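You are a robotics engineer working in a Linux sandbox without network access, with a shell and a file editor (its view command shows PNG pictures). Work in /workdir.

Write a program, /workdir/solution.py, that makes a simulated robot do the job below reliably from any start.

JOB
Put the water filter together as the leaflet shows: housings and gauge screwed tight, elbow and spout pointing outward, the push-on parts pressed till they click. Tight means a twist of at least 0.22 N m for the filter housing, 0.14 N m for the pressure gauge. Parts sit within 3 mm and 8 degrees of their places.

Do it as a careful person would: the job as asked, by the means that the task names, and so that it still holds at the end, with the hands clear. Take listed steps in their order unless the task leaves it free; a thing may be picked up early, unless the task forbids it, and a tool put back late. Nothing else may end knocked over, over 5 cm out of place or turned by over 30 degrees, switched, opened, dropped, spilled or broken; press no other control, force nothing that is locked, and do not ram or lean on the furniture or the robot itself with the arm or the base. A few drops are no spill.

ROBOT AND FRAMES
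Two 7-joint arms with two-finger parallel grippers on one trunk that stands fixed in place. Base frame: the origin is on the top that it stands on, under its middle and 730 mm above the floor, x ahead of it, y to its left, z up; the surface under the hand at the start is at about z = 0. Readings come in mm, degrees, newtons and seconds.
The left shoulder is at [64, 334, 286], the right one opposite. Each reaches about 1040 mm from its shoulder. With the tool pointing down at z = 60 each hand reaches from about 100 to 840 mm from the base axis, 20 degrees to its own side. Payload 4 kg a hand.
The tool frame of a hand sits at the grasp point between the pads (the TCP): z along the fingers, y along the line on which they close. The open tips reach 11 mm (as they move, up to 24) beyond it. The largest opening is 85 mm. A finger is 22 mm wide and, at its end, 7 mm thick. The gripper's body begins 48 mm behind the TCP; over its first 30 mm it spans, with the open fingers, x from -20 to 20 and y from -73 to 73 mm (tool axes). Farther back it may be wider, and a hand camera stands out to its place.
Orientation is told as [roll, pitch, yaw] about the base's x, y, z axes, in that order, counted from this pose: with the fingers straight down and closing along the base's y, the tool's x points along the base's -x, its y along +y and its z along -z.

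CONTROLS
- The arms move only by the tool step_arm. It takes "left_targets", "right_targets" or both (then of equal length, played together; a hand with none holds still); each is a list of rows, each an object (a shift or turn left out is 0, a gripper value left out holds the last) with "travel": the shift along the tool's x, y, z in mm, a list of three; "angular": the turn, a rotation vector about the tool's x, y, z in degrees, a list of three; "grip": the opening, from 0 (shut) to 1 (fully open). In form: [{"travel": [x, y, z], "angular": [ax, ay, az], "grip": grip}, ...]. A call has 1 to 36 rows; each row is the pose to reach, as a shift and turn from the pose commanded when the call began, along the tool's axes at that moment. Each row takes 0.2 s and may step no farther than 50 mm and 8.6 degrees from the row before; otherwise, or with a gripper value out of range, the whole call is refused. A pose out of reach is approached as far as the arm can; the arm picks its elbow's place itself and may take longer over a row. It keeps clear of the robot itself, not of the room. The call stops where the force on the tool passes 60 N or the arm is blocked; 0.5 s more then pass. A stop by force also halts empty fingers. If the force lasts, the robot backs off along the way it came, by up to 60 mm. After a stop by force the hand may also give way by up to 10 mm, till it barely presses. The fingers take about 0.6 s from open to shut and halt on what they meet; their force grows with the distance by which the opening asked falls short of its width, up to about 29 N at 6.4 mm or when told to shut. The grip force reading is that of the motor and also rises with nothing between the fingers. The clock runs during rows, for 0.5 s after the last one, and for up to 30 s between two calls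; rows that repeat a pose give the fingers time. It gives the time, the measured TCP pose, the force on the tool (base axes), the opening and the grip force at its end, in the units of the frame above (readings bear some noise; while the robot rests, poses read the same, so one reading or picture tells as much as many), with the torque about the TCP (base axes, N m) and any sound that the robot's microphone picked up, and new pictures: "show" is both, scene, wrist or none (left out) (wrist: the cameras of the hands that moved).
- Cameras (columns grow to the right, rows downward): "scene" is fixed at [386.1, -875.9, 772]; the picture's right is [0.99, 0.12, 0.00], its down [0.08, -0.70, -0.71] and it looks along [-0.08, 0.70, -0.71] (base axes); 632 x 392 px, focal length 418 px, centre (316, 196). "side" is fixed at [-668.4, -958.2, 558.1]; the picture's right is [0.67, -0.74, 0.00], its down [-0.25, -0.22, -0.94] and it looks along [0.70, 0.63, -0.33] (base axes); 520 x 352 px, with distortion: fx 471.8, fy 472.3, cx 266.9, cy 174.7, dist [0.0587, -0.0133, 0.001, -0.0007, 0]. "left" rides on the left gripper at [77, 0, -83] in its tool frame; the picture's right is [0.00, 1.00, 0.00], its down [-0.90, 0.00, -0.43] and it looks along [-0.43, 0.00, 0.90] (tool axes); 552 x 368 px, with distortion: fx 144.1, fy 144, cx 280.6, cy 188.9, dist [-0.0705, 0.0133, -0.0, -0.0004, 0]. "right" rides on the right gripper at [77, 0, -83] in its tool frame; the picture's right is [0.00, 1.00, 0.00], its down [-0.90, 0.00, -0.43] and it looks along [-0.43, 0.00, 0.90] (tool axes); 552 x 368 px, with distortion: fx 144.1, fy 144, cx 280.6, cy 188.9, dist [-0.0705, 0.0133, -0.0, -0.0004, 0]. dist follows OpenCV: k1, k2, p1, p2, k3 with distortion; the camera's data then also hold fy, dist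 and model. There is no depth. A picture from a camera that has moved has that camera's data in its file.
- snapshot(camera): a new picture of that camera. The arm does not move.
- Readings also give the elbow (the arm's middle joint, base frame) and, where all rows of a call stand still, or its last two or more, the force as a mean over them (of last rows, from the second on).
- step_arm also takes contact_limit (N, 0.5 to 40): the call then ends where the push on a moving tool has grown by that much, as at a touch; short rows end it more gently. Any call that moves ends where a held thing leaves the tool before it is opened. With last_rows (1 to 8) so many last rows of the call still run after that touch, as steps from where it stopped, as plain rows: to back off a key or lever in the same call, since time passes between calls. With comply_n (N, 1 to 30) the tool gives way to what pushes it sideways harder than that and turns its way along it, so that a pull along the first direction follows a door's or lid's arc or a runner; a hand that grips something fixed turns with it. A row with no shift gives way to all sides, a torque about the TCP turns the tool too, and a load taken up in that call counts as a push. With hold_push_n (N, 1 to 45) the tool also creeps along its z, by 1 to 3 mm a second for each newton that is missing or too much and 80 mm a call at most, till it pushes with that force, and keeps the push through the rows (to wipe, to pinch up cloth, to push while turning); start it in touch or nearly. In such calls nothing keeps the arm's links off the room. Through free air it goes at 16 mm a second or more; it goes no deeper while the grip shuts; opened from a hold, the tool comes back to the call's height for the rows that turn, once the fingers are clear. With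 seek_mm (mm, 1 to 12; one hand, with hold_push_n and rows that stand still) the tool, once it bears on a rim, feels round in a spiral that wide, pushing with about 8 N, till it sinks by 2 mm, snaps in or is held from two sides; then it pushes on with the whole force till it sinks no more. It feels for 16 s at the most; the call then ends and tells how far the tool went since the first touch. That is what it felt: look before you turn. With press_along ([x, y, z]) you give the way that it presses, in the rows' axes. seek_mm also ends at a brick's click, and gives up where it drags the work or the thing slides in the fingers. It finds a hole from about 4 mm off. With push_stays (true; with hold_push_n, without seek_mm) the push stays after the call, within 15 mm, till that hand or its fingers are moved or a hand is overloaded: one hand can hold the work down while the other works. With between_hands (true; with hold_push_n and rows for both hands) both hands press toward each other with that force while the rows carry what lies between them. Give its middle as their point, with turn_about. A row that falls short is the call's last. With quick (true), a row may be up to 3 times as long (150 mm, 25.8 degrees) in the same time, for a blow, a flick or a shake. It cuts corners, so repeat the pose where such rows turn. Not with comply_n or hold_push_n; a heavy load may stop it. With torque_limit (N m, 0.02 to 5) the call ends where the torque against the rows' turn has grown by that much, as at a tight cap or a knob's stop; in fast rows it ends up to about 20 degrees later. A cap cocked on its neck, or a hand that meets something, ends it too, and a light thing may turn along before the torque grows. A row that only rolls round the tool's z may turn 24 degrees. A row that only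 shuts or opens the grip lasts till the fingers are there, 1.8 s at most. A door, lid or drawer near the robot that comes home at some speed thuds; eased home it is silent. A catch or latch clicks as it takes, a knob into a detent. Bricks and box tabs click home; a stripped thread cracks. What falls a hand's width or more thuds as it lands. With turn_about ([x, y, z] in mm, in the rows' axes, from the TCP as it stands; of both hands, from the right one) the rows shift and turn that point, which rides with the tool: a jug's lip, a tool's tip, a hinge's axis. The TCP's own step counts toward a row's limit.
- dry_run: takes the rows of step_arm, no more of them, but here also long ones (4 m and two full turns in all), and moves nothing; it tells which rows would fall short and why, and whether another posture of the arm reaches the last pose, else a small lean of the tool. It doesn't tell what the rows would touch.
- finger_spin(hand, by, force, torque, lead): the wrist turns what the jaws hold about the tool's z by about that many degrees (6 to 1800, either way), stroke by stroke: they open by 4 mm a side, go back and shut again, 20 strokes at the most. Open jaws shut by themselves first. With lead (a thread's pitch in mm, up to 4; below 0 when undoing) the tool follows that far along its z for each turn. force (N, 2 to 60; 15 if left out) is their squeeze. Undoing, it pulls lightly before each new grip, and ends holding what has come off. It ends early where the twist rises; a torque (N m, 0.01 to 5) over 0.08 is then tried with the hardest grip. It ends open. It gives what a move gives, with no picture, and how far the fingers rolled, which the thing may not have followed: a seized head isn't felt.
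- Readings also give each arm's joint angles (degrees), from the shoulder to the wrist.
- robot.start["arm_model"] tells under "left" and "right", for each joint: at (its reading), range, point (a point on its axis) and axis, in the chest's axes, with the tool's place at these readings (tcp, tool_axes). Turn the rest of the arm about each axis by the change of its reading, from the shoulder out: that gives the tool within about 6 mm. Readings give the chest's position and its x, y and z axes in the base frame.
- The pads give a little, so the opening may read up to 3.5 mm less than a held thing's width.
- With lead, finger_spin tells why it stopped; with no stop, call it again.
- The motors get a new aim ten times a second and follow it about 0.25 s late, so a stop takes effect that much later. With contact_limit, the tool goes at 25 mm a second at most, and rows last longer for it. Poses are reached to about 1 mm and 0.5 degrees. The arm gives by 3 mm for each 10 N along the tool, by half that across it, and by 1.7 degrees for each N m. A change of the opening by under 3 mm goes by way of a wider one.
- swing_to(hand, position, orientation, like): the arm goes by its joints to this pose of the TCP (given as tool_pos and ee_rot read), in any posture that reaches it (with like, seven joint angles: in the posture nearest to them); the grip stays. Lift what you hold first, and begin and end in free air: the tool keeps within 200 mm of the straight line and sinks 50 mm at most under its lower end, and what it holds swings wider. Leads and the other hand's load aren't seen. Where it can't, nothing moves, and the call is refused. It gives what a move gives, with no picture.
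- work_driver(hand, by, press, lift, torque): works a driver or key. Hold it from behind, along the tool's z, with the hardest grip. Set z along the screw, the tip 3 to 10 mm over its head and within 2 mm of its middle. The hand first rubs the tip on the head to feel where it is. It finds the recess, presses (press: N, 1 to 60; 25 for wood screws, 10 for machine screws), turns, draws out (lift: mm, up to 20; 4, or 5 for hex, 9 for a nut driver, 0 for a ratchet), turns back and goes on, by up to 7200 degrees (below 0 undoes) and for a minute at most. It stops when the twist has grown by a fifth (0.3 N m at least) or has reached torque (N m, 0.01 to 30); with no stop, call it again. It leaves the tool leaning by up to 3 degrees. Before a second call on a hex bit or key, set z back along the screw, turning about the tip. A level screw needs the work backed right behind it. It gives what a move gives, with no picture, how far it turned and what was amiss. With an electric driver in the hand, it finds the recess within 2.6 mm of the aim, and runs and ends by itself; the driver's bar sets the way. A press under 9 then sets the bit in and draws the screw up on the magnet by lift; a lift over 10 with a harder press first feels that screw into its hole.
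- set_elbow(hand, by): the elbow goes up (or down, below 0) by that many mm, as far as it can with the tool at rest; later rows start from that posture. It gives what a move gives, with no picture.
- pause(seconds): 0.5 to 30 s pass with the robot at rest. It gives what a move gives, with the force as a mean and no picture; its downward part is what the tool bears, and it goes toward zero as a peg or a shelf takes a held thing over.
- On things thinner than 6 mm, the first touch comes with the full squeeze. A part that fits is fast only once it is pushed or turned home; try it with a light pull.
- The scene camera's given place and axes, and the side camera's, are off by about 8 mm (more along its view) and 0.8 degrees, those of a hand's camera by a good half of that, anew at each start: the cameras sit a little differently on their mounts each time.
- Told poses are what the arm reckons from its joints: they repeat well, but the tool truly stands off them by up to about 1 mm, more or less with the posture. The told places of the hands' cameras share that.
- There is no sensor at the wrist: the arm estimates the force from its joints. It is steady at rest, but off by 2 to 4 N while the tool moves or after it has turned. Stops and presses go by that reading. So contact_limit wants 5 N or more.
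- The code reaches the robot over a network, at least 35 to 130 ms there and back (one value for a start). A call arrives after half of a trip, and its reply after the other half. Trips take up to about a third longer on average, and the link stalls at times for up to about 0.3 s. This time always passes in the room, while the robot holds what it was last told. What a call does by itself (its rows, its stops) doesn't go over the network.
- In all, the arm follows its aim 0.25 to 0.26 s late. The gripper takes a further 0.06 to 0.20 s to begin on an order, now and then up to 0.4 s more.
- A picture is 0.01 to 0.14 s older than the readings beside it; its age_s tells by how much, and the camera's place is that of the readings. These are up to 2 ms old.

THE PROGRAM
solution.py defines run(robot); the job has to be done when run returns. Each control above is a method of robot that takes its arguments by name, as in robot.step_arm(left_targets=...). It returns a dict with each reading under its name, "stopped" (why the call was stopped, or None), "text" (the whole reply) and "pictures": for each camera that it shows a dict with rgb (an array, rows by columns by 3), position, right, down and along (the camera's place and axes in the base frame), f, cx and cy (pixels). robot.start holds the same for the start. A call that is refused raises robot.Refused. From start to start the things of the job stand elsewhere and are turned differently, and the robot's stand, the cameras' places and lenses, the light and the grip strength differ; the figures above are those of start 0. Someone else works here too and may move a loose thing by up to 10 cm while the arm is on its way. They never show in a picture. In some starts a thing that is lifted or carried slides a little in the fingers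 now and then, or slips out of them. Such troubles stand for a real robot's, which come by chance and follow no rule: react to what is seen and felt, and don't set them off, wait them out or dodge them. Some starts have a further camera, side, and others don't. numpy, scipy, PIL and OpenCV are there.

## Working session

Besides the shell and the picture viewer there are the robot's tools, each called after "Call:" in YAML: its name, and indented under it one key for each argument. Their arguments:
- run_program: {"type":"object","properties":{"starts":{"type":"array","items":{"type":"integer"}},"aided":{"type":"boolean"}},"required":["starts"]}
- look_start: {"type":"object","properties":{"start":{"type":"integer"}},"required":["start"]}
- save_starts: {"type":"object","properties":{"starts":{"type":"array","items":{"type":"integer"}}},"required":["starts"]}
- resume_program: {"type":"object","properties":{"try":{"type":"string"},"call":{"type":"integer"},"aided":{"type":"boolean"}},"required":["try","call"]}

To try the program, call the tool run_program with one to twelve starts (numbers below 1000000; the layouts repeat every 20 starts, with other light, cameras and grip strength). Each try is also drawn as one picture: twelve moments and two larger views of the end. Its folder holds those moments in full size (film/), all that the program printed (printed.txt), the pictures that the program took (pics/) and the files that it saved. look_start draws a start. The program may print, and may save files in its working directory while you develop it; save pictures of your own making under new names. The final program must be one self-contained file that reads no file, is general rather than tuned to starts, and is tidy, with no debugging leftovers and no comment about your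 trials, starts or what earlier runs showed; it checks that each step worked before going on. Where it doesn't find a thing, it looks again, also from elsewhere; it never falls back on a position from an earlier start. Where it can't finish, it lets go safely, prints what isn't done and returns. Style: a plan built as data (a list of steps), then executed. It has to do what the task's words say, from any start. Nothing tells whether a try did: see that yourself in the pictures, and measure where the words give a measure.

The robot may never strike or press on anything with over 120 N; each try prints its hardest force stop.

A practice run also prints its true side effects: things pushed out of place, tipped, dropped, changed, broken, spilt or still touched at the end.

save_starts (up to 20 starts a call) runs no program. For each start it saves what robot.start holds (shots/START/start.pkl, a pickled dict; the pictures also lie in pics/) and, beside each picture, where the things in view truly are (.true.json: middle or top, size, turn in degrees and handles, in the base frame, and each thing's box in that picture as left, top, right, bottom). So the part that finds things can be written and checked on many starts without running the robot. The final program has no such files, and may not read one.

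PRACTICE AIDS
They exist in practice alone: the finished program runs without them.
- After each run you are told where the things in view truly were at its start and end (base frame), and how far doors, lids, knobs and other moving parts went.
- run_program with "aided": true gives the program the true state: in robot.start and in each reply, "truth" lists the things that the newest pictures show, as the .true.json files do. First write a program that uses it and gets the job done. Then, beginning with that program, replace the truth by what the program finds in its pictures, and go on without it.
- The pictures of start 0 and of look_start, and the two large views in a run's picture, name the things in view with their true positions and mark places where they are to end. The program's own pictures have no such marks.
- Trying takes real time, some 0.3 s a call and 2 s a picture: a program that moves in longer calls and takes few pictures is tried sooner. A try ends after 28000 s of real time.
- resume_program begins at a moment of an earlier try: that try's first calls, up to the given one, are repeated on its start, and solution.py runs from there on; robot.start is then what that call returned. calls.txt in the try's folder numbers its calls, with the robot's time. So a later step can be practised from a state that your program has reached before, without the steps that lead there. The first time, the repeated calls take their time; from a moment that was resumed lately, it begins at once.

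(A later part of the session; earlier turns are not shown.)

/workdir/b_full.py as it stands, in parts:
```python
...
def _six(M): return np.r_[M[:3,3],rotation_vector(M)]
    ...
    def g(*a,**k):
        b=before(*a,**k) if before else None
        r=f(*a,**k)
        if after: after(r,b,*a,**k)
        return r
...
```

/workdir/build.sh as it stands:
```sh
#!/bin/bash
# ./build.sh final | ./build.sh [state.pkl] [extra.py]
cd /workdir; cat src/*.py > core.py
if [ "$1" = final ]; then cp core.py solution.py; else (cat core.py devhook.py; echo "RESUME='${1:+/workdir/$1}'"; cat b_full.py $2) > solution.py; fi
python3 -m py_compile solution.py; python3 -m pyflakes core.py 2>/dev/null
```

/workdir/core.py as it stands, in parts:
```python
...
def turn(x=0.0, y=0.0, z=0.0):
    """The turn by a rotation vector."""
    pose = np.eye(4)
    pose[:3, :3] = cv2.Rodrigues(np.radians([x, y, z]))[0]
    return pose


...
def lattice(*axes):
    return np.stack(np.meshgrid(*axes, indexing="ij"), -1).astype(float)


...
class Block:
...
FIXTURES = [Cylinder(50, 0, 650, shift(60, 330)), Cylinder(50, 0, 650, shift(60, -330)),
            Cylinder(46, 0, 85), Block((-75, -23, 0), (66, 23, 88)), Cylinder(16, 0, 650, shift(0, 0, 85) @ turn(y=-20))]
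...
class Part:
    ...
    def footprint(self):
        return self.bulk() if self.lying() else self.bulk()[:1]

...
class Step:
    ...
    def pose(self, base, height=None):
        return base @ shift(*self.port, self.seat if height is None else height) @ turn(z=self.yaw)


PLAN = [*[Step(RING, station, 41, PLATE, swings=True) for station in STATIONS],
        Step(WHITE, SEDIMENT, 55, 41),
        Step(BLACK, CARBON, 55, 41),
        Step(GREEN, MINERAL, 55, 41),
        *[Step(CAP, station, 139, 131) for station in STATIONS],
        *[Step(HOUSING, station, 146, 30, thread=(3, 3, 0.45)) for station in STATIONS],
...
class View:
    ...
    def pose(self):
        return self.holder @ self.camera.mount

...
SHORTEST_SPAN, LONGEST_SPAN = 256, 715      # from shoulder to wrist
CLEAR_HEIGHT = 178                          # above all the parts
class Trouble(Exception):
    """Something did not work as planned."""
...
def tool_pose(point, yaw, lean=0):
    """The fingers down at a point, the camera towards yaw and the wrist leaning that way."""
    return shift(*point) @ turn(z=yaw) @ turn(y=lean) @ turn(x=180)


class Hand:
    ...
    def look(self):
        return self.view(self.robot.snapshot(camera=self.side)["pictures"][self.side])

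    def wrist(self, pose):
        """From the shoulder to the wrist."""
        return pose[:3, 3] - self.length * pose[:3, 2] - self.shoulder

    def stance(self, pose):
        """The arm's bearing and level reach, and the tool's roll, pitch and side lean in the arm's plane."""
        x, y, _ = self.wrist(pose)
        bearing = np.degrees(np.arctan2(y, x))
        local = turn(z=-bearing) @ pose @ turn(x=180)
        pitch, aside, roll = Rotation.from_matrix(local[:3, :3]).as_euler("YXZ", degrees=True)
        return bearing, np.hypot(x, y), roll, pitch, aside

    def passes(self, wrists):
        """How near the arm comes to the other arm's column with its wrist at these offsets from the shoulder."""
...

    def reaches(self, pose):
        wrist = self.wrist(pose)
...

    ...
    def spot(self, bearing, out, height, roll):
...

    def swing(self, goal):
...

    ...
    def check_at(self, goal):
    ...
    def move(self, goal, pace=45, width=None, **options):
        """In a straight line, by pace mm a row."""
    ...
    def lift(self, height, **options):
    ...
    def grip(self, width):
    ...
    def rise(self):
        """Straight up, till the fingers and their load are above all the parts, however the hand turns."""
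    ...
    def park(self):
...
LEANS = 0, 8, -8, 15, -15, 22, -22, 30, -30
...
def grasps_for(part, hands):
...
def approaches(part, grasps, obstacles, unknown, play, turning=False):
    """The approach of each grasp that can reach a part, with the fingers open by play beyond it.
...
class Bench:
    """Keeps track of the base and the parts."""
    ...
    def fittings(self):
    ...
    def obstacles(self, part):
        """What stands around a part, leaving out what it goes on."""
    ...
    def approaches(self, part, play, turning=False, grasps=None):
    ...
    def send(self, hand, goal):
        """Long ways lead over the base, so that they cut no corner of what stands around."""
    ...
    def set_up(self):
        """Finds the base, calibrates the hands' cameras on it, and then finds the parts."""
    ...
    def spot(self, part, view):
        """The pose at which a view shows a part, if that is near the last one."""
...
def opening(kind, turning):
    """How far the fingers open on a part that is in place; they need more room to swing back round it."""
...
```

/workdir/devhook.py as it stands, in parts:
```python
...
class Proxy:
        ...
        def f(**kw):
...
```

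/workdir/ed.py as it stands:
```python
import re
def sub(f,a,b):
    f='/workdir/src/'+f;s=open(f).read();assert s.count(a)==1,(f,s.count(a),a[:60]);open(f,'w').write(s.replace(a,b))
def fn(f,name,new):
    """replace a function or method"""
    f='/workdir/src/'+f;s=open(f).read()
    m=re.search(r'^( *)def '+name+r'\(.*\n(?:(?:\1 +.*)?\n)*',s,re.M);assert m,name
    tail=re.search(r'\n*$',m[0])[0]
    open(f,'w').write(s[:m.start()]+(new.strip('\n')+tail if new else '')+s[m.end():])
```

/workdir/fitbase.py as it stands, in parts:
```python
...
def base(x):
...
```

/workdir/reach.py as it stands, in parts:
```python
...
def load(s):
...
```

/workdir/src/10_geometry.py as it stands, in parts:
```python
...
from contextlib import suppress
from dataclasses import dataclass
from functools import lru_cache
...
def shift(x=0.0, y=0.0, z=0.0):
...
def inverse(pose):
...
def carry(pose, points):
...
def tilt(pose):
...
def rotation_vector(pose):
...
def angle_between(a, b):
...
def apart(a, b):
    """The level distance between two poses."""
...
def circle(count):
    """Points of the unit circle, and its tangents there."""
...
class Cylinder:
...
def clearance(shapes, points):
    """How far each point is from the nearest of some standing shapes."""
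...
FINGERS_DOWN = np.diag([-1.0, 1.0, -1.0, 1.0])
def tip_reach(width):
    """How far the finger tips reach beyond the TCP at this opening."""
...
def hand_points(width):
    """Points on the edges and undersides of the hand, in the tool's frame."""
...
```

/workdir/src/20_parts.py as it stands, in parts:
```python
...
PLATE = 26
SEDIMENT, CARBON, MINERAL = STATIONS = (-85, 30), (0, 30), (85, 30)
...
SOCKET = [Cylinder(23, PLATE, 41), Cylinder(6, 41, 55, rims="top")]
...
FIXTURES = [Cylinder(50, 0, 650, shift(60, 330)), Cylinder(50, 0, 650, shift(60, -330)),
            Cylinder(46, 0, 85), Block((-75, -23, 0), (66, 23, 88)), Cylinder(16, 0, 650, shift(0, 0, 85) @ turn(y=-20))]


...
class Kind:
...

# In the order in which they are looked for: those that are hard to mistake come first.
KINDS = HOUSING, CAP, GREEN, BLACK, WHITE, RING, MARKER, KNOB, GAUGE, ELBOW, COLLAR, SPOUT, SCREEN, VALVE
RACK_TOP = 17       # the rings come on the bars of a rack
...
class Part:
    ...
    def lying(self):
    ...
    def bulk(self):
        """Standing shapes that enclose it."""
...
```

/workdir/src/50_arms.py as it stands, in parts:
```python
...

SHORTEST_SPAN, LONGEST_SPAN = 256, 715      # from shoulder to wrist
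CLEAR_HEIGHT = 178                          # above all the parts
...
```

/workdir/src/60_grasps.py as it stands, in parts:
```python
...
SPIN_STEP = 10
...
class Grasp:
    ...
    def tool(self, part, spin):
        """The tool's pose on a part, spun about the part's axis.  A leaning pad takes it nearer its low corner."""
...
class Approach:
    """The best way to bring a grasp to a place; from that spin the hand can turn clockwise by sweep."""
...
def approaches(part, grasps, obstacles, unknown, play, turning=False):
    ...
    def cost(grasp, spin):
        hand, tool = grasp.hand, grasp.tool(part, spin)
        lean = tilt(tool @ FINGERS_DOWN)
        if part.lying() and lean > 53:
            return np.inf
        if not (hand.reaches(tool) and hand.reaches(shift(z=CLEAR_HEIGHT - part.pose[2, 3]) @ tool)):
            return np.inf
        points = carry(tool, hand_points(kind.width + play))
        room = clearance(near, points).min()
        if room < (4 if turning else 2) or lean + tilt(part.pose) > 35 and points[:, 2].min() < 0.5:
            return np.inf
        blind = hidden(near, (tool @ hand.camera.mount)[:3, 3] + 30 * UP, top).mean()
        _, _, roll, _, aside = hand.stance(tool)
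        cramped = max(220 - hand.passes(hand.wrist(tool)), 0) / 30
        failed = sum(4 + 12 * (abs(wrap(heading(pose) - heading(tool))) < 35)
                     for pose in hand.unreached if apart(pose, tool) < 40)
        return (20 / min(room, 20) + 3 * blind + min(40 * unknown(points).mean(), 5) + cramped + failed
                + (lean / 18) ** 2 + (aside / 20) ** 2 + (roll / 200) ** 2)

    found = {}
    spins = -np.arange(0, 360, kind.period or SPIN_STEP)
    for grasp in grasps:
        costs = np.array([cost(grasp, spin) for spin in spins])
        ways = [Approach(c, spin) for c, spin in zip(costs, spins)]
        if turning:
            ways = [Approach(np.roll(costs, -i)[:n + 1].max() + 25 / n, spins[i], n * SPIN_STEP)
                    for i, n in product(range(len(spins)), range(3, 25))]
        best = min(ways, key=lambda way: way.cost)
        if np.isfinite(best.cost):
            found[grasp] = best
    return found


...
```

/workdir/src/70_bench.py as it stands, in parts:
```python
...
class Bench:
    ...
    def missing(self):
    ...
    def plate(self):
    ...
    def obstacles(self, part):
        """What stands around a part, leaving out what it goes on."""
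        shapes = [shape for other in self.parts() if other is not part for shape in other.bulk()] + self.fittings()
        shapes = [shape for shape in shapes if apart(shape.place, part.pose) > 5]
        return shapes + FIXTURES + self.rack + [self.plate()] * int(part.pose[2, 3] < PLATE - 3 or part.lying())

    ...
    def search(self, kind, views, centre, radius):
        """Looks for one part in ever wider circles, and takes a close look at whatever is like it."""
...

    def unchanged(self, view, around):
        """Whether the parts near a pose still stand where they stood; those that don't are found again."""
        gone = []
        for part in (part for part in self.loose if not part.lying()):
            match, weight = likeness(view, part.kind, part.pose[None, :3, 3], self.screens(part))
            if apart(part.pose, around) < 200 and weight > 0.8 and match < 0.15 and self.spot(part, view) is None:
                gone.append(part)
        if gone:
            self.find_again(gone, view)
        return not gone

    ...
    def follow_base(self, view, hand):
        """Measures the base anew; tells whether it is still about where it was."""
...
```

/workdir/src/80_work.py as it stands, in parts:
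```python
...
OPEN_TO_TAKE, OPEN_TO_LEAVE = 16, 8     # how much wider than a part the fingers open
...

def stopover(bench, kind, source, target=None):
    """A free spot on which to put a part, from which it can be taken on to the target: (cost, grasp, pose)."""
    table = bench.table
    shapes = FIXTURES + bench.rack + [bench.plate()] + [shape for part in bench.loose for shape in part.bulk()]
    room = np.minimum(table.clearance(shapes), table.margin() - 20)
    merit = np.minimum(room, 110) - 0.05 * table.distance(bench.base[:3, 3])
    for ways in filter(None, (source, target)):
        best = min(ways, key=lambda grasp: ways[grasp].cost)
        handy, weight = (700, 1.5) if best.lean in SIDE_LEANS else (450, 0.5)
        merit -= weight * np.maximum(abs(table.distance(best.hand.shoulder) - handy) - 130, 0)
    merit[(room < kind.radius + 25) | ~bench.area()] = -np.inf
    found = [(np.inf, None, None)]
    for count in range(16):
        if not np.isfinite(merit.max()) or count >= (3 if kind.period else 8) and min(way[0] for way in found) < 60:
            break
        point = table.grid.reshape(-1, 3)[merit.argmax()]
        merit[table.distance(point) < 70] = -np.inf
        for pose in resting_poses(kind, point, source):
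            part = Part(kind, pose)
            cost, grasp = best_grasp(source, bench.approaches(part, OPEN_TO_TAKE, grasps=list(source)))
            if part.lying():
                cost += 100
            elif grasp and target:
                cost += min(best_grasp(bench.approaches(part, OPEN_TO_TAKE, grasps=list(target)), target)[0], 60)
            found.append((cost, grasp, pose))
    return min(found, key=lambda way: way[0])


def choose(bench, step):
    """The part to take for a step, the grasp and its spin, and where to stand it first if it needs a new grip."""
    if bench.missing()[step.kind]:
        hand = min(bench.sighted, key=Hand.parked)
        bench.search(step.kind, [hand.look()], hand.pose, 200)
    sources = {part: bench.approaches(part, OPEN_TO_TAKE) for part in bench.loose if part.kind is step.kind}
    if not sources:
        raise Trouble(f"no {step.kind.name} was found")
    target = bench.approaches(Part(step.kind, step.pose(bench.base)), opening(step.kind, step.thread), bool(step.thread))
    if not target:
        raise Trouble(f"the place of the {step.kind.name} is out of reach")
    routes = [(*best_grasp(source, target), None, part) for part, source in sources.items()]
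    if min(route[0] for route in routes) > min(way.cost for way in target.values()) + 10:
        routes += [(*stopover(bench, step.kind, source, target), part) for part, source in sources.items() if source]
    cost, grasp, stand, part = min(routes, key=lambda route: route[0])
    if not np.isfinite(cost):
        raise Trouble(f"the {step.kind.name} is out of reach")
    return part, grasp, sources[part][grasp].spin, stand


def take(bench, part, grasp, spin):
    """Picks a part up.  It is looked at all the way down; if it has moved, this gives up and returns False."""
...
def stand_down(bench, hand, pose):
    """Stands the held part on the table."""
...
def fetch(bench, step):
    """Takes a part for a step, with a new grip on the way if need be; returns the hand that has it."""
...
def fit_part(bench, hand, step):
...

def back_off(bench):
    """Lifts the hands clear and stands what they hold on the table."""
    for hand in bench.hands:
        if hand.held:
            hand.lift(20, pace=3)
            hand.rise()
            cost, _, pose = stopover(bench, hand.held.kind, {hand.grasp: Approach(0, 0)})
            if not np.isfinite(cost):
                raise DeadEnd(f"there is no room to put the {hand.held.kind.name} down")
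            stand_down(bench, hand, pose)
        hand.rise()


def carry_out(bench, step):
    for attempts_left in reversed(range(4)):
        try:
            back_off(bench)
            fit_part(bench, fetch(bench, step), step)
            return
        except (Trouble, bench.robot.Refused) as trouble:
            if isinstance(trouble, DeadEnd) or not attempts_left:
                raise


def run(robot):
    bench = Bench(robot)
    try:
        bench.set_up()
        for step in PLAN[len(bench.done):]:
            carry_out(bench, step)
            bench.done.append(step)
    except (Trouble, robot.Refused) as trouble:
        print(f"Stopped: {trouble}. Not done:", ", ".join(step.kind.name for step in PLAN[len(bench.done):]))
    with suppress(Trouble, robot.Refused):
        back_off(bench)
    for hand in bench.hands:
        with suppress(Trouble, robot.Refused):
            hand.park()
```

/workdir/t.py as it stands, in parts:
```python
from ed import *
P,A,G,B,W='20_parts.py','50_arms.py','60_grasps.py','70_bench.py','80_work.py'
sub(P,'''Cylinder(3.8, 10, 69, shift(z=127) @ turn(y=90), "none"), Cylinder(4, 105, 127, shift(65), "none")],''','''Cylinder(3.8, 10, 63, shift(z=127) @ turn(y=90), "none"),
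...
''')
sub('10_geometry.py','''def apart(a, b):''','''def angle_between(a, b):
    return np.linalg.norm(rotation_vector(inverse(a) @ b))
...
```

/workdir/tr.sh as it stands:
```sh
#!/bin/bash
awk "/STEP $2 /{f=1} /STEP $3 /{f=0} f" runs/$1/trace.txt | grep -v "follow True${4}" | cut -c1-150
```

```bash
cd /workdir && cat > x_reach.py <<'E'
def _dry(h,goal):
    way=inverse(h.pose)@goal;up=inverse(h.pose)@shift(z=200-goal[2,3])@goal
    r=h.robot.dry_run(**{h.side+'_targets':[dict(travel=w[:3,3].tolist(),angular=rotation_vector(w).tolist()) for w in (up,goal@np.eye(4) if 0 else way)]})
    print(h.side,goal[:3,3].round(),'span %.0f pass %.0f'%(np.linalg.norm(h.wrist(goal)),h.passes(h.wrist(goal))),r['text'][:230].replace('\n',' '))
def _run(robot):
    b=Bench(robot);b.set_up();L,R=b.hands
    b.send(R,tool_pose((240,150,220),180))
    for x,y in ((240,280),(215,300),(200,325),(185,325),(170,325),(200,365),(230,375)):
        _dry(R,tool_pose((x,y,65),180))
    for yaw in (150,210): _dry(R,tool_pose((200,325,65),yaw))
    b.send(L,tool_pose((310,380,220),135))
    for x in (290,283,277,270): _dry(L,tool_pose((x,380,65),135))
    sock=b.base@shift(0,30,30)
    best=min((( tilt(T@FINGERS_DOWN)+abs(L.stance(T)[2])/100,i,T) for i,T in enumerate(tool_pose(sock[:3,3],yaw,lean)@shift(z=-tip_reach(46)-2) for yaw in range(0,360,10) for lean in LEANS) if L.reaches(T) and clearance([f for f in b.fittings() if apart(f.place,sock)>5],carry(T,hand_points(58))).min()>2),key=lambda o:o[0])[2]
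    print(_six(best))
    b.send(L,shift(z=160)@best);L.move(shift(z=30)@best,width=58);L.move(best,pace=5,contact_limit=10);L.grip(0);print(L.width)
    for i in range(4):
        r=L.move(shift(x=15)@L.pose,pace=4);print(r['left_force'],r['left_ft_torque'],r['stopped'],r.get('heard'))
    r=L.lift(6,pace=2);print('lift',robot.pause(seconds=1)['left_force']);L.lift(-6,pace=2)
    L.grip(58);L.lift(100);print(robot.pause(seconds=1)['left_force'])
E
./build.sh runs/022_start57/state_26.pkl x_reach.py
```

```text
(no output)
```

Call:
resume_program:
  try: "022_start57"
  call: 26
  aided: true

```text
start 57: the program ran to its end; ended at 154 s after 38 calls; force stops 0; side effects: none; picture: runs/028_start57/film.png
truly, at the start (base frame, mm): filter base middle [238.0, 265.0, 28.0], turned -87.0 degrees; sealing ring middle [217.0, 643.0, 19.0], turned 90.0 degrees; white cartridge middle [305.0, 574.0, 49.0], turned -161.0 degrees; centering cap middle [64.0, 439.0, 8.0], turned -72.0 degrees; sealing ring middle [216.0, 563.0, 19.0], turned 90.0 degrees; black cartridge middle [425.0, 420.0, 49.0], turned -69.0 degrees; centering cap middle [131.0, 546.0, 8.0], turned 162.0 degrees; sealing ring middle [215.0, 483.0, 19.0], turned 90.0 degrees; green cartridge middle [459.0, 300.0, 49.0], turned -108.0 degrees; centering cap middle [396.0, 642.0, 8.0], turned 123.0 degrees; inlet screen middle [362.0, -130.0, 12.0], turned -38.0 degrees; spout collar middle [188.0, -182.0, 4.0], turned -88.0 degrees; filter housing middle [137.0, -69.0, 62.0], turned 149.0 degrees; filter housing middle [516.0, 186.0, 62.0], turned 102.0 degrees; filter housing middle [324.0, 22.0, 62.0], turned 108.0 degrees; inlet elbow middle [408.0, 218.0, 20.0],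 turned -105.0 degrees
truly, at the end (base frame, mm): filter base middle [297.0, 265.0, 28.0], turned -85.0 degrees; sealing ring middle [217.0, 643.0, 19.0], turned 90.0 degrees; white cartridge middle [305.0, 574.0, 49.0], turned -161.0 degrees; centering cap middle [64.0, 439.0, 8.0], turned -72.0 degrees; sealing ring middle [216.0, 563.0, 19.0], turned 90.0 degrees; black cartridge middle [425.0, 420.0, 49.0], turned -69.0 degrees; centering cap middle [131.0, 546.0, 8.0], turned 162.0 degrees; sealing ring middle [215.0, 483.0, 19.0], turned 90.0 degrees; green cartridge middle [459.0, 300.0, 49.0], turned -108.0 degrees; centering cap middle [396.0, 642.0, 8.0], turned 123.0 degrees; inlet screen middle [362.0, -130.0, 12.0], turned -38.0 degrees; spout collar middle [188.0, -182.0, 4.0], turned -88.0 degrees; filter housing middle [137.0, -69.0, 62.0], turned 149.0 degrees; filter housing middle [516.0, 186.0, 62.0], turned 102.0 degrees; filter housing middle [324.0, 22.0, 62.0], turned 108.0 degrees; inlet elbow middle [408.0, 218.0, 20.0], turned -105.0 degrees
.] span 642 pass 187 every row is in reach
right [215. 300.  65.] span 655 pass 158 right hand would fall short: row 1, 2 (row 1: the arm would meet the other arm; short by 14.0 mm and 0.0 degrees; another posture of the arm reaches the last pose)
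right [200. 325.  65.] span 676 pass 138 right hand would fall short: row 1, 2 (row 1: the arm would meet the other arm; short by 49.0 mm and 0.0 degrees; no clear posture reaches the last pose from here; it does with the tool turned by [11.0, 11.0, 0.0] degrees about th
right [185. 325.  65.] span 673 pass 124 right hand would fall short: row 1, 2 (row 1: the arm would meet the other arm; short by 59.0 mm and 0.0 degrees; no clear posture reaches the last pose from here; it does with the tool turned by [21.0, 21.0, 0.0] degrees about th
right [170. 325.  65.] span 670 pass 109 right hand would fall short: row 1, 2 (row 1: the arm would meet the other arm; short by 67.0 mm and 0.0 degrees; no clear posture reaches the last pose from here; it does with the tool turned by [21.0, 21.0, 0.0] degrees about th
right [200. 365.  65.] span 715 pass 130 right hand would fall short: row 1, 2 (row 1: the arm would meet the other arm; short by 82.0 mm and 0.0 degrees; no clear posture reaches the last pose from here; it does with the tool turned by [11.0, 11.0, 0.0] degrees about th
right [230. 375.  65.] span 731 pass 155 right hand would fall short: row 1, 2 (row 1: joint 4 at its end (1 is at the shoulder); short by 24.0 mm and 0.0 degrees; another posture of the arm reaches the last pose)
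right [200. 325.  65.] span 676 pass 138 right hand would fall short: row 1, 2 (row 1: the arm would meet the other arm; short by 57.0 mm and 10.0 degrees; another posture of the arm reaches the last pose)
right [200. 325.  65.] span 676 pass 138 right hand would fall short: row 1, 2 (row 1: the arm would meet the other arm; short by 4.0 mm and 1.0 degrees; another posture of the arm reaches the last pose)
left [290. 380.  65.] span 252 pass 660 every row is in reach
left [283. 380.  65.] span 245 pass 660 every row is in reach
left [277. 380.  65.] span 240 pass 660 every row is in reach
left [270. 380.  65.] span 233 pass 660 every row is in reach
[ 271.2  265.8   53.4 -175.5   30.9   12.3]
46.8
[-11.7, 0.2, 3.2] [-1.04, 0.66, 0.0] None None
[-11.2, -0.3, 0.1] [0.74, -0.2, 0.42] None None
[-11.4, 1.2, -0.9] [0.49, -0.5, 0.27] None None
[-11.8, 1.4, -0.2] [-0.48, -0.02, 0.35] None None
lift [-1.0, -0.1, -14.7]
[-0.3, 1.0, 1.1]
real 31
```

```bash
cd /workdir && cat > t5.py <<'E'
from reach import *
import core
core.FIXTURES[0].radius=core.FIXTURES[1].radius=72
edge=Block((-140,-75,0),(140,75,1),top_only=True).lines[0]*(1,1,0)
edge=np.vstack([edge,lattice((-140,140),(-75,75),[0]).reshape(-1,3)])
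C=sorted(lattice(range(-160,161,20),range(-160,161,20),[0]).reshape(-1,3),key=np.linalg.norm)
for s in list(range(20))[int(sys.argv[1])::2]:
    b=load(s);base=b.base;loose=b.loose;t=time.time()
    late=[p for p in loose if p.kind in [x.kind for x in PLAN[12:]]]
    b.loose=[];order=list(range(12,20));out=[]
    def ok(i):
        step=PLAN[i];b.done=PLAN[:i];p=Part(step.kind,step.pose(b.base))
        T=approaches(p,[g for g in grasps_for(p,b.hands) if abs(g.lean)<=8],b.obstacles(p),lambda P:np.zeros(1),opening(step.kind,step.thread),bool(step.thread))
        return min([w.cost for w in T.values()]+[99])<(12 if step.thread else 7)
    def room(c,parts): return clearance(FIXTURES+b.rack+[f for p in parts for f in p.footprint()],np.vstack([carry(base,edge)+k*c for k in np.linspace(.2,1,5)])).min()
    got=set()
    for c in C:
        ra,rl=room(c,loose),room(c,late)
        tags={'any'}|({'start'} if ra>8 else set())|({'late'} if rl>8 else set())
        if not tags-got: continue
        b.base=shift(*c)@base
        for i in order:
            if not ok(i): order.remove(i);order.insert(0,i);break
        else:
            out.append((*(tags-got),*c[:2].astype(int).tolist(),round(ra),round(rl)));got|=tags
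    print(s,out,'%.0fs'%(time.time()-t),flush=True)
E
(python3 t5.py 0 > tmp/r0.txt 2>&1 & python3 t5.py 1 > tmp/r1.txt 2>&1; wait); cat tmp/r0.txt tmp/r1.txt | tr -d "'" | sort -n
```

```text
0 [(any, late, start, 0, 0, 31, 39)] 5s
1 [(start, any, late, 0, 0, 44, 44)] 6s
2 [(any, late, start, 0, 0, 27, 36)] 4s
3 [(start, any, late, 0, 0, 37, 51)] 4s
4 [(any, late, start, 0, 0, 44, 44)] 5s
5 [(start, any, late, 0, 0, 39, 39)] 6s
6 [(any, 0, -60, 1, 1), (late, 80, -20, 0, 12)] 18s
7 [(start, any, late, 0, 0, 37, 37)] 5s
8 [(any, late, start, 0, 0, 28, 28)] 6s
9 [(start, any, late, 20, -20, 19, 45)] 8s
10 [(any, late, start, 0, 0, 22, 24)] 6s
11 [(start, any, late, 0, 0, 42, 52)] 5s
12 [(any, 80, 80, 0, 0)] 5s
13 [(start, any, late, 0, 0, 50, 66)] 6s
14 [(any, late, start, 0, 0, 29, 29)] 2s
15 [(any, 20, 80, 0, 0), (late, 80, 20, 0, 26)] 6s
16 [(any, late, start, 0, 0, 27, 33)] 2s
17 [(any, 40, -80, 0, 0)] 14s
18 [(any, 140, -20, 0, 0)] 30s
19 [(start, any, late, 0, -20, 20, 20)] 5s
```

```bash
cd /workdir && cat > t5.py <<'E'
from reach import *
import core
core.FIXTURES[0].radius=core.FIXTURES[1].radius=72
def reaches(self, pose):
        wrist = self.wrist(pose)
        if not 250 < np.linalg.norm(wrist) < LONGEST_SPAN or self.passes(wrist) < 150:
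            return False
        bearing, _, roll, _, aside = self.stance(pose)
        return abs(bearing) < 160 and abs(roll) + 1.5 * abs(aside) < 166
Hand.reaches=reaches
edge=lattice(np.linspace(-140,140,15),np.linspace(-75,75,9),[0]).reshape(-1,3)
C=lattice(range(-120,121,20),range(-120,121,20),range(-45,46,15)).reshape(-1,3)
for s in [6,12,15,17,18,19,9,7][int(sys.argv[1])::2]:
  for maxlean in (8,15):
    b=load(s);base=b.base;loose=b.loose;t=time.time()
    b.loose=[];order=list(range(12,20));out=[]
    def ok(i):
        step=PLAN[i];b.done=PLAN[:i];p=Part(step.kind,step.pose(b.base))
        T=approaches(p,[g for g in grasps_for(p,b.hands) if abs(g.lean)<=maxlean],b.obstacles(p),lambda P:np.zeros(1),opening(step.kind,step.thread),bool(step.thread))
        return min([w.cost for w in T.values()]+[99])<(12 if step.thread else 7)
    cand=[]
    for c in C:
        P=np.vstack([carry(shift(*k*c[:2])@base@turn(z=k*c[2]),edge) for k in (.25,.5,.75,1)])
        if clearance(FIXTURES+b.rack,P).min()<8: continue
        bl=[p.kind.name.split()[-1] for p in loose if clearance(p.footprint(),P).min()<8]
        cand.append((np.linalg.norm(c*(1,1,2))+80*len(bl),c,bl))
    for n,(v,c,bl) in enumerate(sorted(cand,key=lambda x:x[0])):
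        b.base=shift(*c[:2])@base@turn(z=c[2])
        for i in order:
            if not ok(i): order.remove(i);order.insert(0,i);break
        else: break
    print(s,maxlean,n,c,bl,'%.0fs'%(time.time()-t),flush=True)
E
(python3 t5.py 0 > tmp/r0.txt 2>&1 & python3 t5.py 1 > tmp/r1.txt 2>&1; wait); cat tmp/r0.txt tmp/r1.txt | tr -d "'" | sort -n
```

```text
6 15 59 [  0. -60. -15.] [] 24s
6 8 59 [  0. -60. -15.] [] 11s
7 15 0 [0. 0. 0.] [] 6s
7 8 0 [0. 0. 0.] [] 5s
9 15 23 [ 20. -40.   0.] [] 30s
9 8 23 [ 20. -40.   0.] [] 18s
12 15 162 [ 80.  20. -45.] [cartridge] 13s
12 8 181 [100.  40. -45.] [cartridge] 12s
15 15 43 [-20.  20. -30.] [] 6s
15 8 90 [-20.  20. -45.] [] 4s
17 15 70 [ 60. -60.  15.] [] 34s
17 8 70 [ 60. -60.  15.] [] 19s
18 15 222 [ 100. -100.   45.] [housing] 51s
18 8 222 [ 100. -100.   45.] [housing] 28s
19 15 7 [ 20. -20.   0.] [] 14s
19 8 7 [ 20. -20.   0.] [] 8s
```

```bash
cd /workdir && cat > t6.py <<'E'
exec(open('t5.py').read().split('edge=')[0])
for s,cs in [(12,[(60,0,0),(80,0,0),(100,0,0),(60,20,15),(40,20,-30),(60,0,-30)]),(18,[(60,0,0),(80,0,0),(100,0,0),(80,0,15),(80,0,-15),(80,0,30)])][int(sys.argv[1])::2]:
  b=load(s);base=b.base;b.loose=[]
  for c in cs:
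    b.base=shift(*c[:2])@base@turn(z=c[2]);o=[]
    for i in range(12,20):
        step=PLAN[i];b.done=PLAN[:i];p=Part(step.kind,step.pose(b.base))
        T=approaches(p,grasps_for(p,b.hands),b.obstacles(p),lambda P:np.zeros(1),opening(step.kind,step.thread),bool(step.thread))
        g=min(T,key=lambda g:T[g].cost) if T else None
        o.append(step.kind.name.split()[-1][:3]+(f':{T[g].cost:.1f}{g.hand.side[0]}{g.lean}'+(f'/{T[g].sweep}@{T[g].spin}' if step.thread else '') if T else ':--'))
    print(s,c,*o)
E
(python3 t6.py 0 > tmp/r0.txt 2>&1 & python3 t6.py 1 > tmp/r1.txt 2>&1; wait); cat tmp/r0.txt tmp/r1.txt; ./tr.sh 025_start67 15 16 | head -20
```

```text
12 (60, 0, 0) col:3.1r-15 val:-- scr:1.5l0 gau:9.1l-8/60@-240 mar:2.6l8 kno:-- elb:1.8l8 spo:1.1l0
12 (80, 0, 0) col:2.5r-15 val:-- scr:1.5l0 gau:9.0l-8/60@-240 mar:2.6l8 kno:6.7l30 elb:1.8l8 spo:1.1l0
12 (100, 0, 0) col:1.9r-15 val:-- scr:1.5l0 gau:8.6l-15/80@-230 mar:2.6l8 kno:2.4l-8 elb:1.8l8 spo:1.1l0
12 (60, 20, 15) col:1.8r-15 val:-- scr:1.5l0 gau:9.0l-8/60@-240 mar:2.6l8 kno:4.7l0 elb:1.8l8 spo:1.1l0
12 (40, 20, -30) col:9.3l30 val:-- scr:1.6l0 gau:8.8l15/80@-50 mar:2.4l8 kno:2.6l15 elb:1.7l8 spo:1.0l0
12 (60, 0, -30) col:9.5l30 val:-- scr:1.6l0 gau:8.8l15/80@-50 mar:2.4l8 kno:2.7l15 elb:1.7l8 spo:1.0l0
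18 (60, 0, 0) col:1.6r-8 val:5.0r8 scr:1.5l0 gau:-- mar:6.4r-22 kno:3.3r0 elb:1.8l8 spo:1.1l0
18 (80, 0, 0) col:1.6r-8 val:4.4r8 scr:1.5l0 gau:-- mar:4.2r-15 kno:2.7r0 elb:1.9l8 spo:1.0r0
18 (100, 0, 0) col:1.6r-8 val:3.8r8 scr:1.5l0 gau:-- mar:3.6r-15 kno:2.6r-8 elb:1.9l8 spo:1.0r0
18 (80, 0, 15) col:1.6r-8 val:3.7r8 scr:2.3l15 gau:-- mar:3.2r-15 kno:2.2r-8 elb:2.4l15 spo:1.0r0
18 (80, 0, -15) col:2.4r-8 val:-- scr:1.5l0 gau:-- mar:5.3l22 kno:4.1r-8 elb:1.8l8 spo:1.1l0
18 (80, 0, 30) col:1.7r-8 val:3.0r8 scr:5.4l30 gau:-- mar:2.4r-15 kno:1.9r-8 elb:5.9l30 spo:1.0l0
[1012|1445] STEP 15 pressure gauge real 1743
[1016|1448] CHOOSE 15 pressure gauge [326.5 -86.8   0.    0. ] left lean 8 tw 0 yaw -60 via None
[1032|1482]  load [ 0.7 -0.1  0.   0.   0.   0. ] sup 0.60 0.67 [ 0.9 -0.1 -0.6  0.  -1.4  0. ]
[1032|1482]  base True [ 0.5 -1.   0.  -0.1] sup 0.79
[1034|1484]  load [ 0.2  0.2  1.   0.   1.  -0. ] sup 0.74 0.95 [ 0.7 -0.2 -1.   0.  -1.   0. ]
[1034|1484]  base True [ 0.2  0.1  0.  -0.1] sup 0.72
[1037|1489]  press 7  [142.9 -24.9  35.9] -> [142.8 -25.   35.9]  
[1037|1489]  on [142.8 -25.   35.9] []
[1038|1492]  stroke 60 60 False F [-5.0, -0.5, 10.7] T 0.15 
[1043|1500]  stroke 60 60 False F [-2.4, -3.6, 1.6] T -0.04 
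[1048|1508]  stroke 60 60 False F [-2.8, 0.0, 0.8] T 0.01 
[1053|1516]  stroke 60 60 False F [-1.8, -3.6, 0.9] T 0.06 
[1058|1525]  stroke 60 60 False F [-3.0, -0.8, 0.0] T 0.05 
[1063|1533]  stroke 60 60 False F [-0.1, -2.9, 1.0] T -0.12 
[1068|1541]  stroke 60 60 False F [-2.7, -3.2, 1.8] T -0.13 
[1073|1549]  stroke 60 60 False F [-3.9, 0.1, 1.6] T 0.08 
[1078|1557]  stroke 60 60 False F [-2.1, -2.3, 2.4] T -0.12 
[1083|1565]  stroke 60 60 False F [-0.7, -2.8, 1.1] T -0.17 
[1088|1573]  stroke 60 60 False F [-2.5, -0.1, 1.2] T -0.08 
[1093|1581]  stroke 60 60 False F [-2.6, 0.2, 1.2] T -0.03 
```

```bash
cd /workdir && cat > x_reach.py <<'E'
def _run(robot):
    b=Bench(robot);b.set_up();L,R=b.hands
    for out,z in ((260,200),(480,200)):
        b.send(L,L.spot(-50,out,z,150))
        for roll in (160,170,180,190,200,215):
            g=L.spot(-50,out,z,roll);t=robot.last['clock'];r=L.move(g);print(out,roll,'err %.1f %.1f t %.1f'%(np.linalg.norm((L.pose-g)[:3,3]),angle_between(L.pose,g),r['clock']-t),np.round(r['left_joint angles']),r['stopped'])
        L.move(L.spot(-50,out,z,150));L.swing(L.spot(-50,out,z,0))
        for roll in (172,179):
            try: L.swing(L.spot(-50,out,z,roll));print(np.round(robot.last['left_joint angles']))
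            except robot.Refused: pass
E
./build.sh runs/022_start57/state_26.pkl x_reach.py
```

```text
(no output)
```

Call:
resume_program:
  try: "022_start57"
  call: 26
  aided: true

```text
start 57: the program ran to its end; ended at 162 s after 23 calls; force stops 0; side effects: none; picture: runs/029_start57/film.png
truly, at the start (base frame, mm): filter base middle [238.0, 265.0, 28.0], turned -87.0 degrees; sealing ring middle [217.0, 643.0, 19.0], turned 90.0 degrees; white cartridge middle [305.0, 574.0, 49.0], turned -161.0 degrees; centering cap middle [64.0, 439.0, 8.0], turned -72.0 degrees; sealing ring middle [216.0, 563.0, 19.0], turned 90.0 degrees; black cartridge middle [425.0, 420.0, 49.0], turned -69.0 degrees; centering cap middle [131.0, 546.0, 8.0], turned 162.0 degrees; sealing ring middle [215.0, 483.0, 19.0], turned 90.0 degrees; green cartridge middle [459.0, 300.0, 49.0], turned -108.0 degrees; centering cap middle [396.0, 642.0, 8.0], turned 123.0 degrees; inlet screen middle [362.0, -130.0, 12.0], turned -38.0 degrees; spout collar middle [188.0, -182.0, 4.0], turned -88.0 degrees; filter housing middle [137.0, -69.0, 62.0], turned 149.0 degrees; filter housing middle [516.0, 186.0, 62.0], turned 102.0 degrees; filter housing middle [324.0, 22.0, 62.0], turned 108.0 degrees; inlet elbow middle [408.0, 218.0, 20.0], turned -105.0 degrees
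truly, at the end (base frame, mm): filter base middle [238.0, 265.0, 28.0], turned -87.0 degrees; sealing ring middle [217.0, 643.0, 19.0], turned 90.0 degrees; white cartridge middle [305.0, 574.0, 49.0], turned -161.0 degrees; centering cap middle [64.0, 439.0, 8.0], turned -72.0 degrees; sealing ring middle [216.0, 563.0, 19.0], turned 90.0 degrees; black cartridge middle [425.0, 420.0, 49.0], turned -69.0 degrees; centering cap middle [131.0, 546.0, 8.0], turned 162.0 degrees; sealing ring middle [215.0, 483.0, 19.0], turned 90.0 degrees; green cartridge middle [459.0, 300.0, 49.0], turned -108.0 degrees; centering cap middle [396.0, 642.0, 8.0], turned 123.0 degrees; inlet screen middle [362.0, -130.0, 12.0], turned -38.0 degrees; spout collar middle [188.0, -182.0, 4.0], turned -88.0 degrees; filter housing middle [137.0, -69.0, 62.0], turned 149.0 degrees; filter housing middle [516.0, 186.0, 62.0], turned 102.0 degrees; filter housing middle [324.0, 22.0, 62.0], turned 108.0 degrees; inlet elbow middle [408.0, 218.0, 20.0], turned -105.0 degrees
260 160 err 0.4 0.1 t 0.9 [  55.    2.    5.  127.   -0.   51. -160.] None
260 170 err 0.5 0.2 t 1.0 [  54.    2.    5.  127.   -0.   51. -169.] None
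260 180 err 0.3 0.5 t 5.1 [ 129.   24.  103.  128.  -27.   60. -141.] None
260 190 err 0.2 0.2 t 1.0 [ 128.   26.  105.  128.  -29.   62. -146.] None
260 200 err 0.6 0.1 t 0.9 [ 126.   29.  106.  128.  -32.   64. -153.] None
260 215 err 0.4 0.3 t 0.9 [ 122.   36.  109.  128.  -36.   70. -159.] None
[  60.    2.   11.  127.   -0.   51. -171.]
  swing None [56. -1. 59.  1. -2.  0.  4.]
[ 106.    1.   59.  128.   -2.   51. -175.]
480 160 err 0.9 0.3 t 0.9 [  52.   28.    4.   89.   -2.   63. -158.] None
480 170 err 0.9 0.6 t 1.0 [  54.   28.    6.   90.   -4.   62. -166.] None
480 180 err 0.3 0.1 t 0.9 [  60.   29.   15.   89.   -8.   63. -173.] None
480 190 err 0.7 0.1 t 1.0 [  70.   30.   31.   90.  -17.   65. -175.] None
480 200 err 0.8 0.2 t 0.9 [  81.   35.   50.   90.  -28.   68. -175.] None
480 215 err 1.3 0.1 t 1.0 [  91.   46.   76.   91.  -45.   79. -175.] None
[  51.   28.    2.   89.   -1.   62. -171.]
[  55.   28.    8.   89.   -4.   62. -175.]
real 42
```

```bash
cd /workdir && cat > e.py <<'E'
from ed import *
fn('50_arms.py','reaches','''
    def reaches(self, pose):
        wrist = self.wrist(pose)
        return (SHORTEST_SPAN < np.linalg.norm(wrist) < LONGEST_SPAN and self.passes(wrist) > 140
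                and wrist[0] > -3 * abs(wrist[1]))
''')
sub('50_arms.py','= 256, 715 ','= 252, 715 ')
sub('20_parts.py','''Cylinder(16, 0, 650, shift(0, 0, 85) @ turn(y=-20))]
''','''Cylinder(16, 0, 650, shift(z=85) @ turn(y=-20))]
KEEP_OFF = [Cylinder(70, 0, 650, column.place) for column in FIXTURES[:2]]      # the robot lets no hand come nearer
''')
sub('70_bench.py','return shapes + FIXTURES + self.rack + [self.plate()] * int(part.pose[2, 3] < PLATE - 3 or part.lying())',
'''beside_plate = part.pose[2, 3] < PLATE - 3 or part.lying()
        return shapes + FIXTURES + KEEP_OFF + self.rack + [self.plate()] * int(beside_plate)''')
sub('60_grasps.py','''        cramped = max(220 - hand.passes(hand.wrist(tool)), 0) / 30
''','''        cramped = max(220 - hand.passes(hand.wrist(tool)), 0) / 30 + 3 * (abs(roll) + 1.5 * abs(aside) > 160)
''')
sub('60_grasps.py','''            ways = [Approach(np.roll(costs, -i)[:n + 1].max() + 25 / n, spins[i], n * SPIN_STEP)
                    for i, n in product(range(len(spins)), range(3, 25))]
''','''            rolls = [grasp.hand.stance(grasp.tool(part, spin))[2] for spin in spins]
            ways = [Approach(np.roll(costs, -i)[:n + 1].max() + 25 / n, spins[i], n * SPIN_STEP)
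                    for i, n in product(range(len(spins)), range(3, 25)) if n * SPIN_STEP - 205 < rolls[i] < 172]
''')
E
python3 e.py; ./build.sh; python3 - <<'E'
s=open('t5.py').read()
s="from reach import *\nedge="+s.split('edge=')[1].replace('range(-45,46,15)','[0]').replace('(8,15)','(15,)').replace('12 if step.thread else 7','15 if step.thread else 8').replace('121,20','121,15')
open('t5.py','w').write(s)
E
(python3 t5.py 0 > tmp/r0.txt 2>&1 & python3 t5.py 1 > tmp/r1.txt 2>&1; wait); cat tmp/r0.txt tmp/r1.txt | tr -d "'" | sort -n; (python3 t6.py 0 > tmp/r0.txt 2>&1 & python3 t6.py 1 > tmp/r1.txt 2>&1; wait); cat tmp/r0.txt tmp/r1.txt
```

```text
6 15 47 [  0. -45.   0.] [valve] 20s
7 15 0 [0. 0. 0.] [] 6s
9 15 7 [ 15. -15.   0.] [] 10s
12 15 110 [120.  15.   0.] [cartridge, elbow] 9s
15 15 109 [75. 30.  0.] [housing, cartridge] 12s
17 15 56 [ 45. -60.   0.] [knob] 17s
18 15 150 [120.  15.   0.] [housing, cartridge, elbow] 44s
19 15 2 [  0. -15.   0.] [] 10s
12 (60, 0, 0) col:3.1r-15 val:-- scr:1.5l0 gau:9.1l-8/60@-240 mar:2.6l8 kno:-- elb:1.8l8 spo:1.1l0
12 (80, 0, 0) col:2.5r-15 val:-- scr:1.5l0 gau:9.0l-8/60@-240 mar:2.6l8 kno:5.9l0 elb:1.8l8 spo:1.1l0
12 (100, 0, 0) col:1.9r-15 val:-- scr:1.5l0 gau:9.0l-8/60@-240 mar:2.6l8 kno:2.4l-8 elb:1.8l8 spo:1.1l0
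12 (60, 20, 15) col:1.8r-15 val:-- scr:1.5l0 gau:9.0l-8/60@-240 mar:2.6l8 kno:4.7l0 elb:1.8l8 spo:1.1l0
12 (40, 20, -30) col:9.3l30 val:-- scr:1.6l0 gau:8.8l15/80@-50 mar:2.4l8 kno:2.6l15 elb:1.7l8 spo:1.0l0
12 (60, 0, -30) col:9.5l30 val:-- scr:1.6l0 gau:8.8l15/80@-50 mar:2.4l8 kno:2.7l15 elb:1.7l8 spo:1.0l0
18 (60, 0, 0) col:1.6r-8 val:5.0r8 scr:1.5l0 gau:-- mar:4.9r-15 kno:3.3r0 elb:1.8l8 spo:1.1l0
18 (80, 0, 0) col:1.6r-8 val:4.4r8 scr:1.5l0 gau:-- mar:4.2r-15 kno:2.7r0 elb:1.9l8 spo:1.0r0
18 (100, 0, 0) col:1.6r-8 val:3.8r8 scr:1.5l0 gau:-- mar:3.6r-15 kno:2.6r-8 elb:1.9l8 spo:1.0r0
18 (80, 0, 15) col:1.6r-8 val:3.7r8 scr:2.3l15 gau:-- mar:3.2r-15 kno:2.2r-8 elb:2.4l15 spo:1.0r0
18 (80, 0, -15) col:2.4r-8 val:-- scr:1.5l0 gau:-- mar:5.0r-15 kno:4.1r-8 elb:1.8l8 spo:1.1l0
18 (80, 0, 30) col:1.7r-8 val:3.0r8 scr:5.4l30 gau:-- mar:2.4r-15 kno:1.9r-8 elb:5.9l30 spo:1.0l0
```

```bash
cd /workdir && cat > e.py <<'E'
from ed import *
sub('10_geometry.py','from dataclasses','from copy import copy\nfrom dataclasses')
sub('20_parts.py','''
# In the order in which they are looked for''','''HANDLE = Kind("middle socket", 23, 29, 46, 3, ("grey", 6, 23, 15), SOCKET)      # by which the base is slid

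# In the order in which they are looked for''')
sub('80_work.py','def stopover(bench, kind, source, target=None):','def stopover(bench, kind, source, target=None, avoid=()):')
sub('80_work.py','''    shapes = FIXTURES + bench.rack + [bench.plate()] + [shape for part in bench.loose for shape in part.bulk()]
''','''    shapes = [*FIXTURES, *bench.rack, bench.plate(), *avoid, *(shape for part in bench.loose for shape in part.bulk())]
''')
sub('80_work.py','''    if bench.missing()[step.kind]:
        hand = min(bench.sighted, key=Hand.parked)
        bench.search(step.kind, [hand.look()], hand.pose, 200)
''','''    bench.find_missing(step.kind)
''')
sub('70_bench.py','''    def unchanged(self''','''    def find_missing(self, kind):
        for _ in range(self.missing()[kind]):
            hand = min(self.sighted, key=Hand.parked)
            self.search(kind, [hand.look()], hand.pose, 200)

    def unchanged(self''')
s=open('/workdir/src/80_work.py').read()
s=s[:s.index('def carry_out')]
i=s.index('def back_off');back=s[i:];s=s[:i]
open('/workdir/src/80_work.py','w').write(s)
open('/workdir/src/85_base.py','w').write('''# ---------------------------------------------------------------- placing the base

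def workable(bench, base):
    """Whether a nearly upright hand could do every step, with a little to spare, if the base stood at that pose."""
    trial = copy(bench)
    for offset, index in product(8 * circle(4)[0], reversed(range(len(PLAN)))):
        step, trial.base, trial.loose, trial.done = PLAN[index], shift(*offset) @ base, [], PLAN[:index]
        part, turning = Part(step.kind, step.pose(trial.base)), bool(step.thread)
        if not any(approaches(part, [grasp], trial.obstacles(part), np.zeros_like, opening(step.kind, turning), turning)
                   for grasp in grasps_for(part, bench.sighted) if abs(grasp.lean) <= 15):
            return False
    return True


def track(bench, goal):
    """Where the base's plate is on its straight way to a goal."""
    return [Block((-140, -75, 0), (140, 75, PLATE), pose) for pose in np.linspace(bench.base, goal, 5)[1:]]


def in_the_way(bench, goal):
    plates = track(bench, goal)
    return [part for part in bench.loose
            if min(clearance(plates, shape.place[None, :3, 3]) - shape.radius for shape in part.footprint()) < 18]


def base_goal(bench):
    """The workable pose to which the base is slid most easily; it keeps its distance from the rack."""
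    unknown = bench.unknown(FIXTURES + [shape for part in bench.loose for shape in part.bulk()])
    plate = lattice(np.linspace(-140, 140, 29), np.linspace(-75, 75, 16), [10]).reshape(-1, 3)
    from_rack = min(clearance(bench.rack, carry(bench.base, plate)).min() - 5, 100)

    def effort(goal):
        points, around = carry(goal, plate), carry(goal, plate * (1.15, 1.3, 1))
        if clearance(bench.rack, points).min() < from_rack or clearance(FIXTURES, points).min() < 15:
            return np.inf
        return apart(goal, bench.base) + 80 * len(in_the_way(bench, goal)) + 2000 * unknown(around).mean()

    if workable(bench, bench.base):
        return bench.base
    goals = [shift(*way) @ bench.base for way in lattice(*[range(-150, 151, 15)] * 2).reshape(-1, 2)]
    goals = sorted((goal for goal in goals if np.isfinite(effort(goal))), key=effort)
    return next((goal for goal in goals if workable(bench, goal)), bench.base)


def move_aside(bench, part, avoid):
    source = bench.approaches(part, OPEN_TO_TAKE)
    cost, grasp, stand = stopover(bench, part.kind, source, avoid=avoid)
    if not np.isfinite(cost):
        raise Trouble(f"the {part.kind.name} cannot be moved out of the base's way")
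    if take(bench, part, grasp, source[grasp].spin):
        stand_down(bench, grasp.hand, stand)


def slide_base(bench, goal):
    """Drags the base by its middle socket, unless something has moved in the meantime."""
    handle = Part(HANDLE, bench.base @ shift(*CARBON, PLATE))
    source = bench.approaches(handle, OPEN_TO_TAKE)
    way = shift(*(goal - bench.base)[:3, 3])
    grasps = [grasp for grasp in source if grasp.hand.reaches(way @ grasp.tool(handle, source[grasp].spin))]
    if not grasps:
        raise Trouble("the filter base cannot be slid to a handier place")
    grasp = min(grasps, key=lambda grasp: source[grasp].cost)
    hand, tool = grasp.hand, grasp.tool(handle, source[grasp].spin)
    bench.send(hand, shift(z=CLEAR_HEIGHT - PLATE) @ tool)
    view = hand.look()
    if bench.follow_base(view, hand) and bench.unchanged(view, goal):
        hand.move(shift(z=35) @ tool, width=HANDLE.width + OPEN_TO_TAKE)
        hand.move(tool, pace=5, contact_limit=10)
        hand.check_at(tool)
        hand.grip(0)
        hand.move(way @ tool, pace=4, contact_limit=30)
        hand.grip(HANDLE.width + OPEN_TO_TAKE)
        hand.rise()
        bench.base = way @ bench.base
        bench.follow_base(hand.look(), hand)


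def place_base(bench):
    """Beside an arm's column some ports are out of reach, so the base is first slid to a handier place."""
    goal = base_goal(bench)
    for _ in range(10):
        if apart(goal, bench.base) < 6:
            return
        for kind in bench.missing():
            bench.find_missing(kind)
        parts = in_the_way(bench, goal)
        if parts:
            move_aside(bench, parts[0], track(bench, goal))
        else:
            slide_base(bench, goal)
    raise Trouble("the filter base did not get to its place")


''')
open('/workdir/src/90_run.py','w').write('''# ---------------------------------------------------------------- the job

'''+back+'''def carry_out(bench, step):
    fit_part(bench, fetch(bench, step), step)
    bench.done.append(step)


def persist(action, bench, *details):
    """Tries an action up to four times."""
    for attempts_left in reversed(range(4)):
        try:
            back_off(bench)
            action(bench, *details)
            return
        except (Trouble, bench.robot.Refused) as trouble:
            if isinstance(trouble, DeadEnd) or not attempts_left:
                raise


def run(robot):
    bench = Bench(robot)
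    try:
        bench.set_up()
        if not bench.done:
            persist(place_base, bench)
        for step in PLAN[len(bench.done):]:
            persist(carry_out, bench, step)
    except (Trouble, robot.Refused) as trouble:
        print(f"Stopped: {trouble}. Not done:", ", ".join(step.kind.name for step in PLAN[len(bench.done):]))
    with suppress(Trouble, robot.Refused):
        back_off(bench)
    for hand in bench.hands:
        with suppress(Trouble, robot.Refused):
            hand.park()
''')
E
python3 e.py; ./build.sh; cat > t5.py <<'E'
from reach import *
for s in list(range(20))[int(sys.argv[1])::2]:
    b=load(s);t=time.time();g=base_goal(b);o=[]
    if apart(g,b.base)>1:
      for p in in_the_way(b,g):
        c,gr,st=stopover(b,p.kind,b.approaches(p,16),avoid=track(b,g));o.append((p.kind.name,round(c,1),None if st is None else st[:2,3].tolist()))
        if st is not None: p.pose=st
    print(s,(g-b.base)[:2,3],o,'%.0fs'%(time.time()-t),flush=True)
E
(python3 t5.py 0 > tmp/r0.txt 2>&1 & python3 t5.py 1 > tmp/r1.txt 2>&1; wait); cat tmp/r0.txt tmp/r1.txt | tr -d "'" | sed 's/np.float64//g'| sort -n
```

```text
0 [0. 0.] [] 10s
1 [0. 0.] [] 9s
2 [0. 0.] [] 11s
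3 [0. 0.] [] 11s
4 [0. 0.] [] 6s
5 [0. 0.] [] 11s
6 [  0. -60.] [(spout collar, (3.8), [410.0, 110.0]), (valve, (2.1), [120.0, 90.0])] 52s
7 [0. 0.] [] 12s
8 [0. 0.] [] 12s
9 [ 15. -15.] [] 30s
10 [0. 0.] [] 10s
11 [0. 0.] [] 11s
12 [135.   0.] [(white cartridge, (2.0), [130.0, 760.0]), (inlet elbow, (2.0), [120.0, 670.0])] 58s
13 [0. 0.] [] 10s
14 [0. 0.] [] 7s
15 [-150.   75.] [(sealing ring, (2.9), [460.0, 260.0]), (spout, (2.0), [450.0, 610.0])] 57s
16 [0. 0.] [] 8s
17 [ 45. -75.] [(filter housing, (2.0), [410.0, 530.0]), (valve knob, (2.0), [400.0, -40.0])] 69s
18 [150. -45.] [(filter housing, (2.0), [430.0, 110.0]), (white cartridge, (2.0), [530.0, 320.0]), (inlet elbow, (2.1), [200.0, 830.0])] 102s
19 [  0. -15.] [] 24s
```

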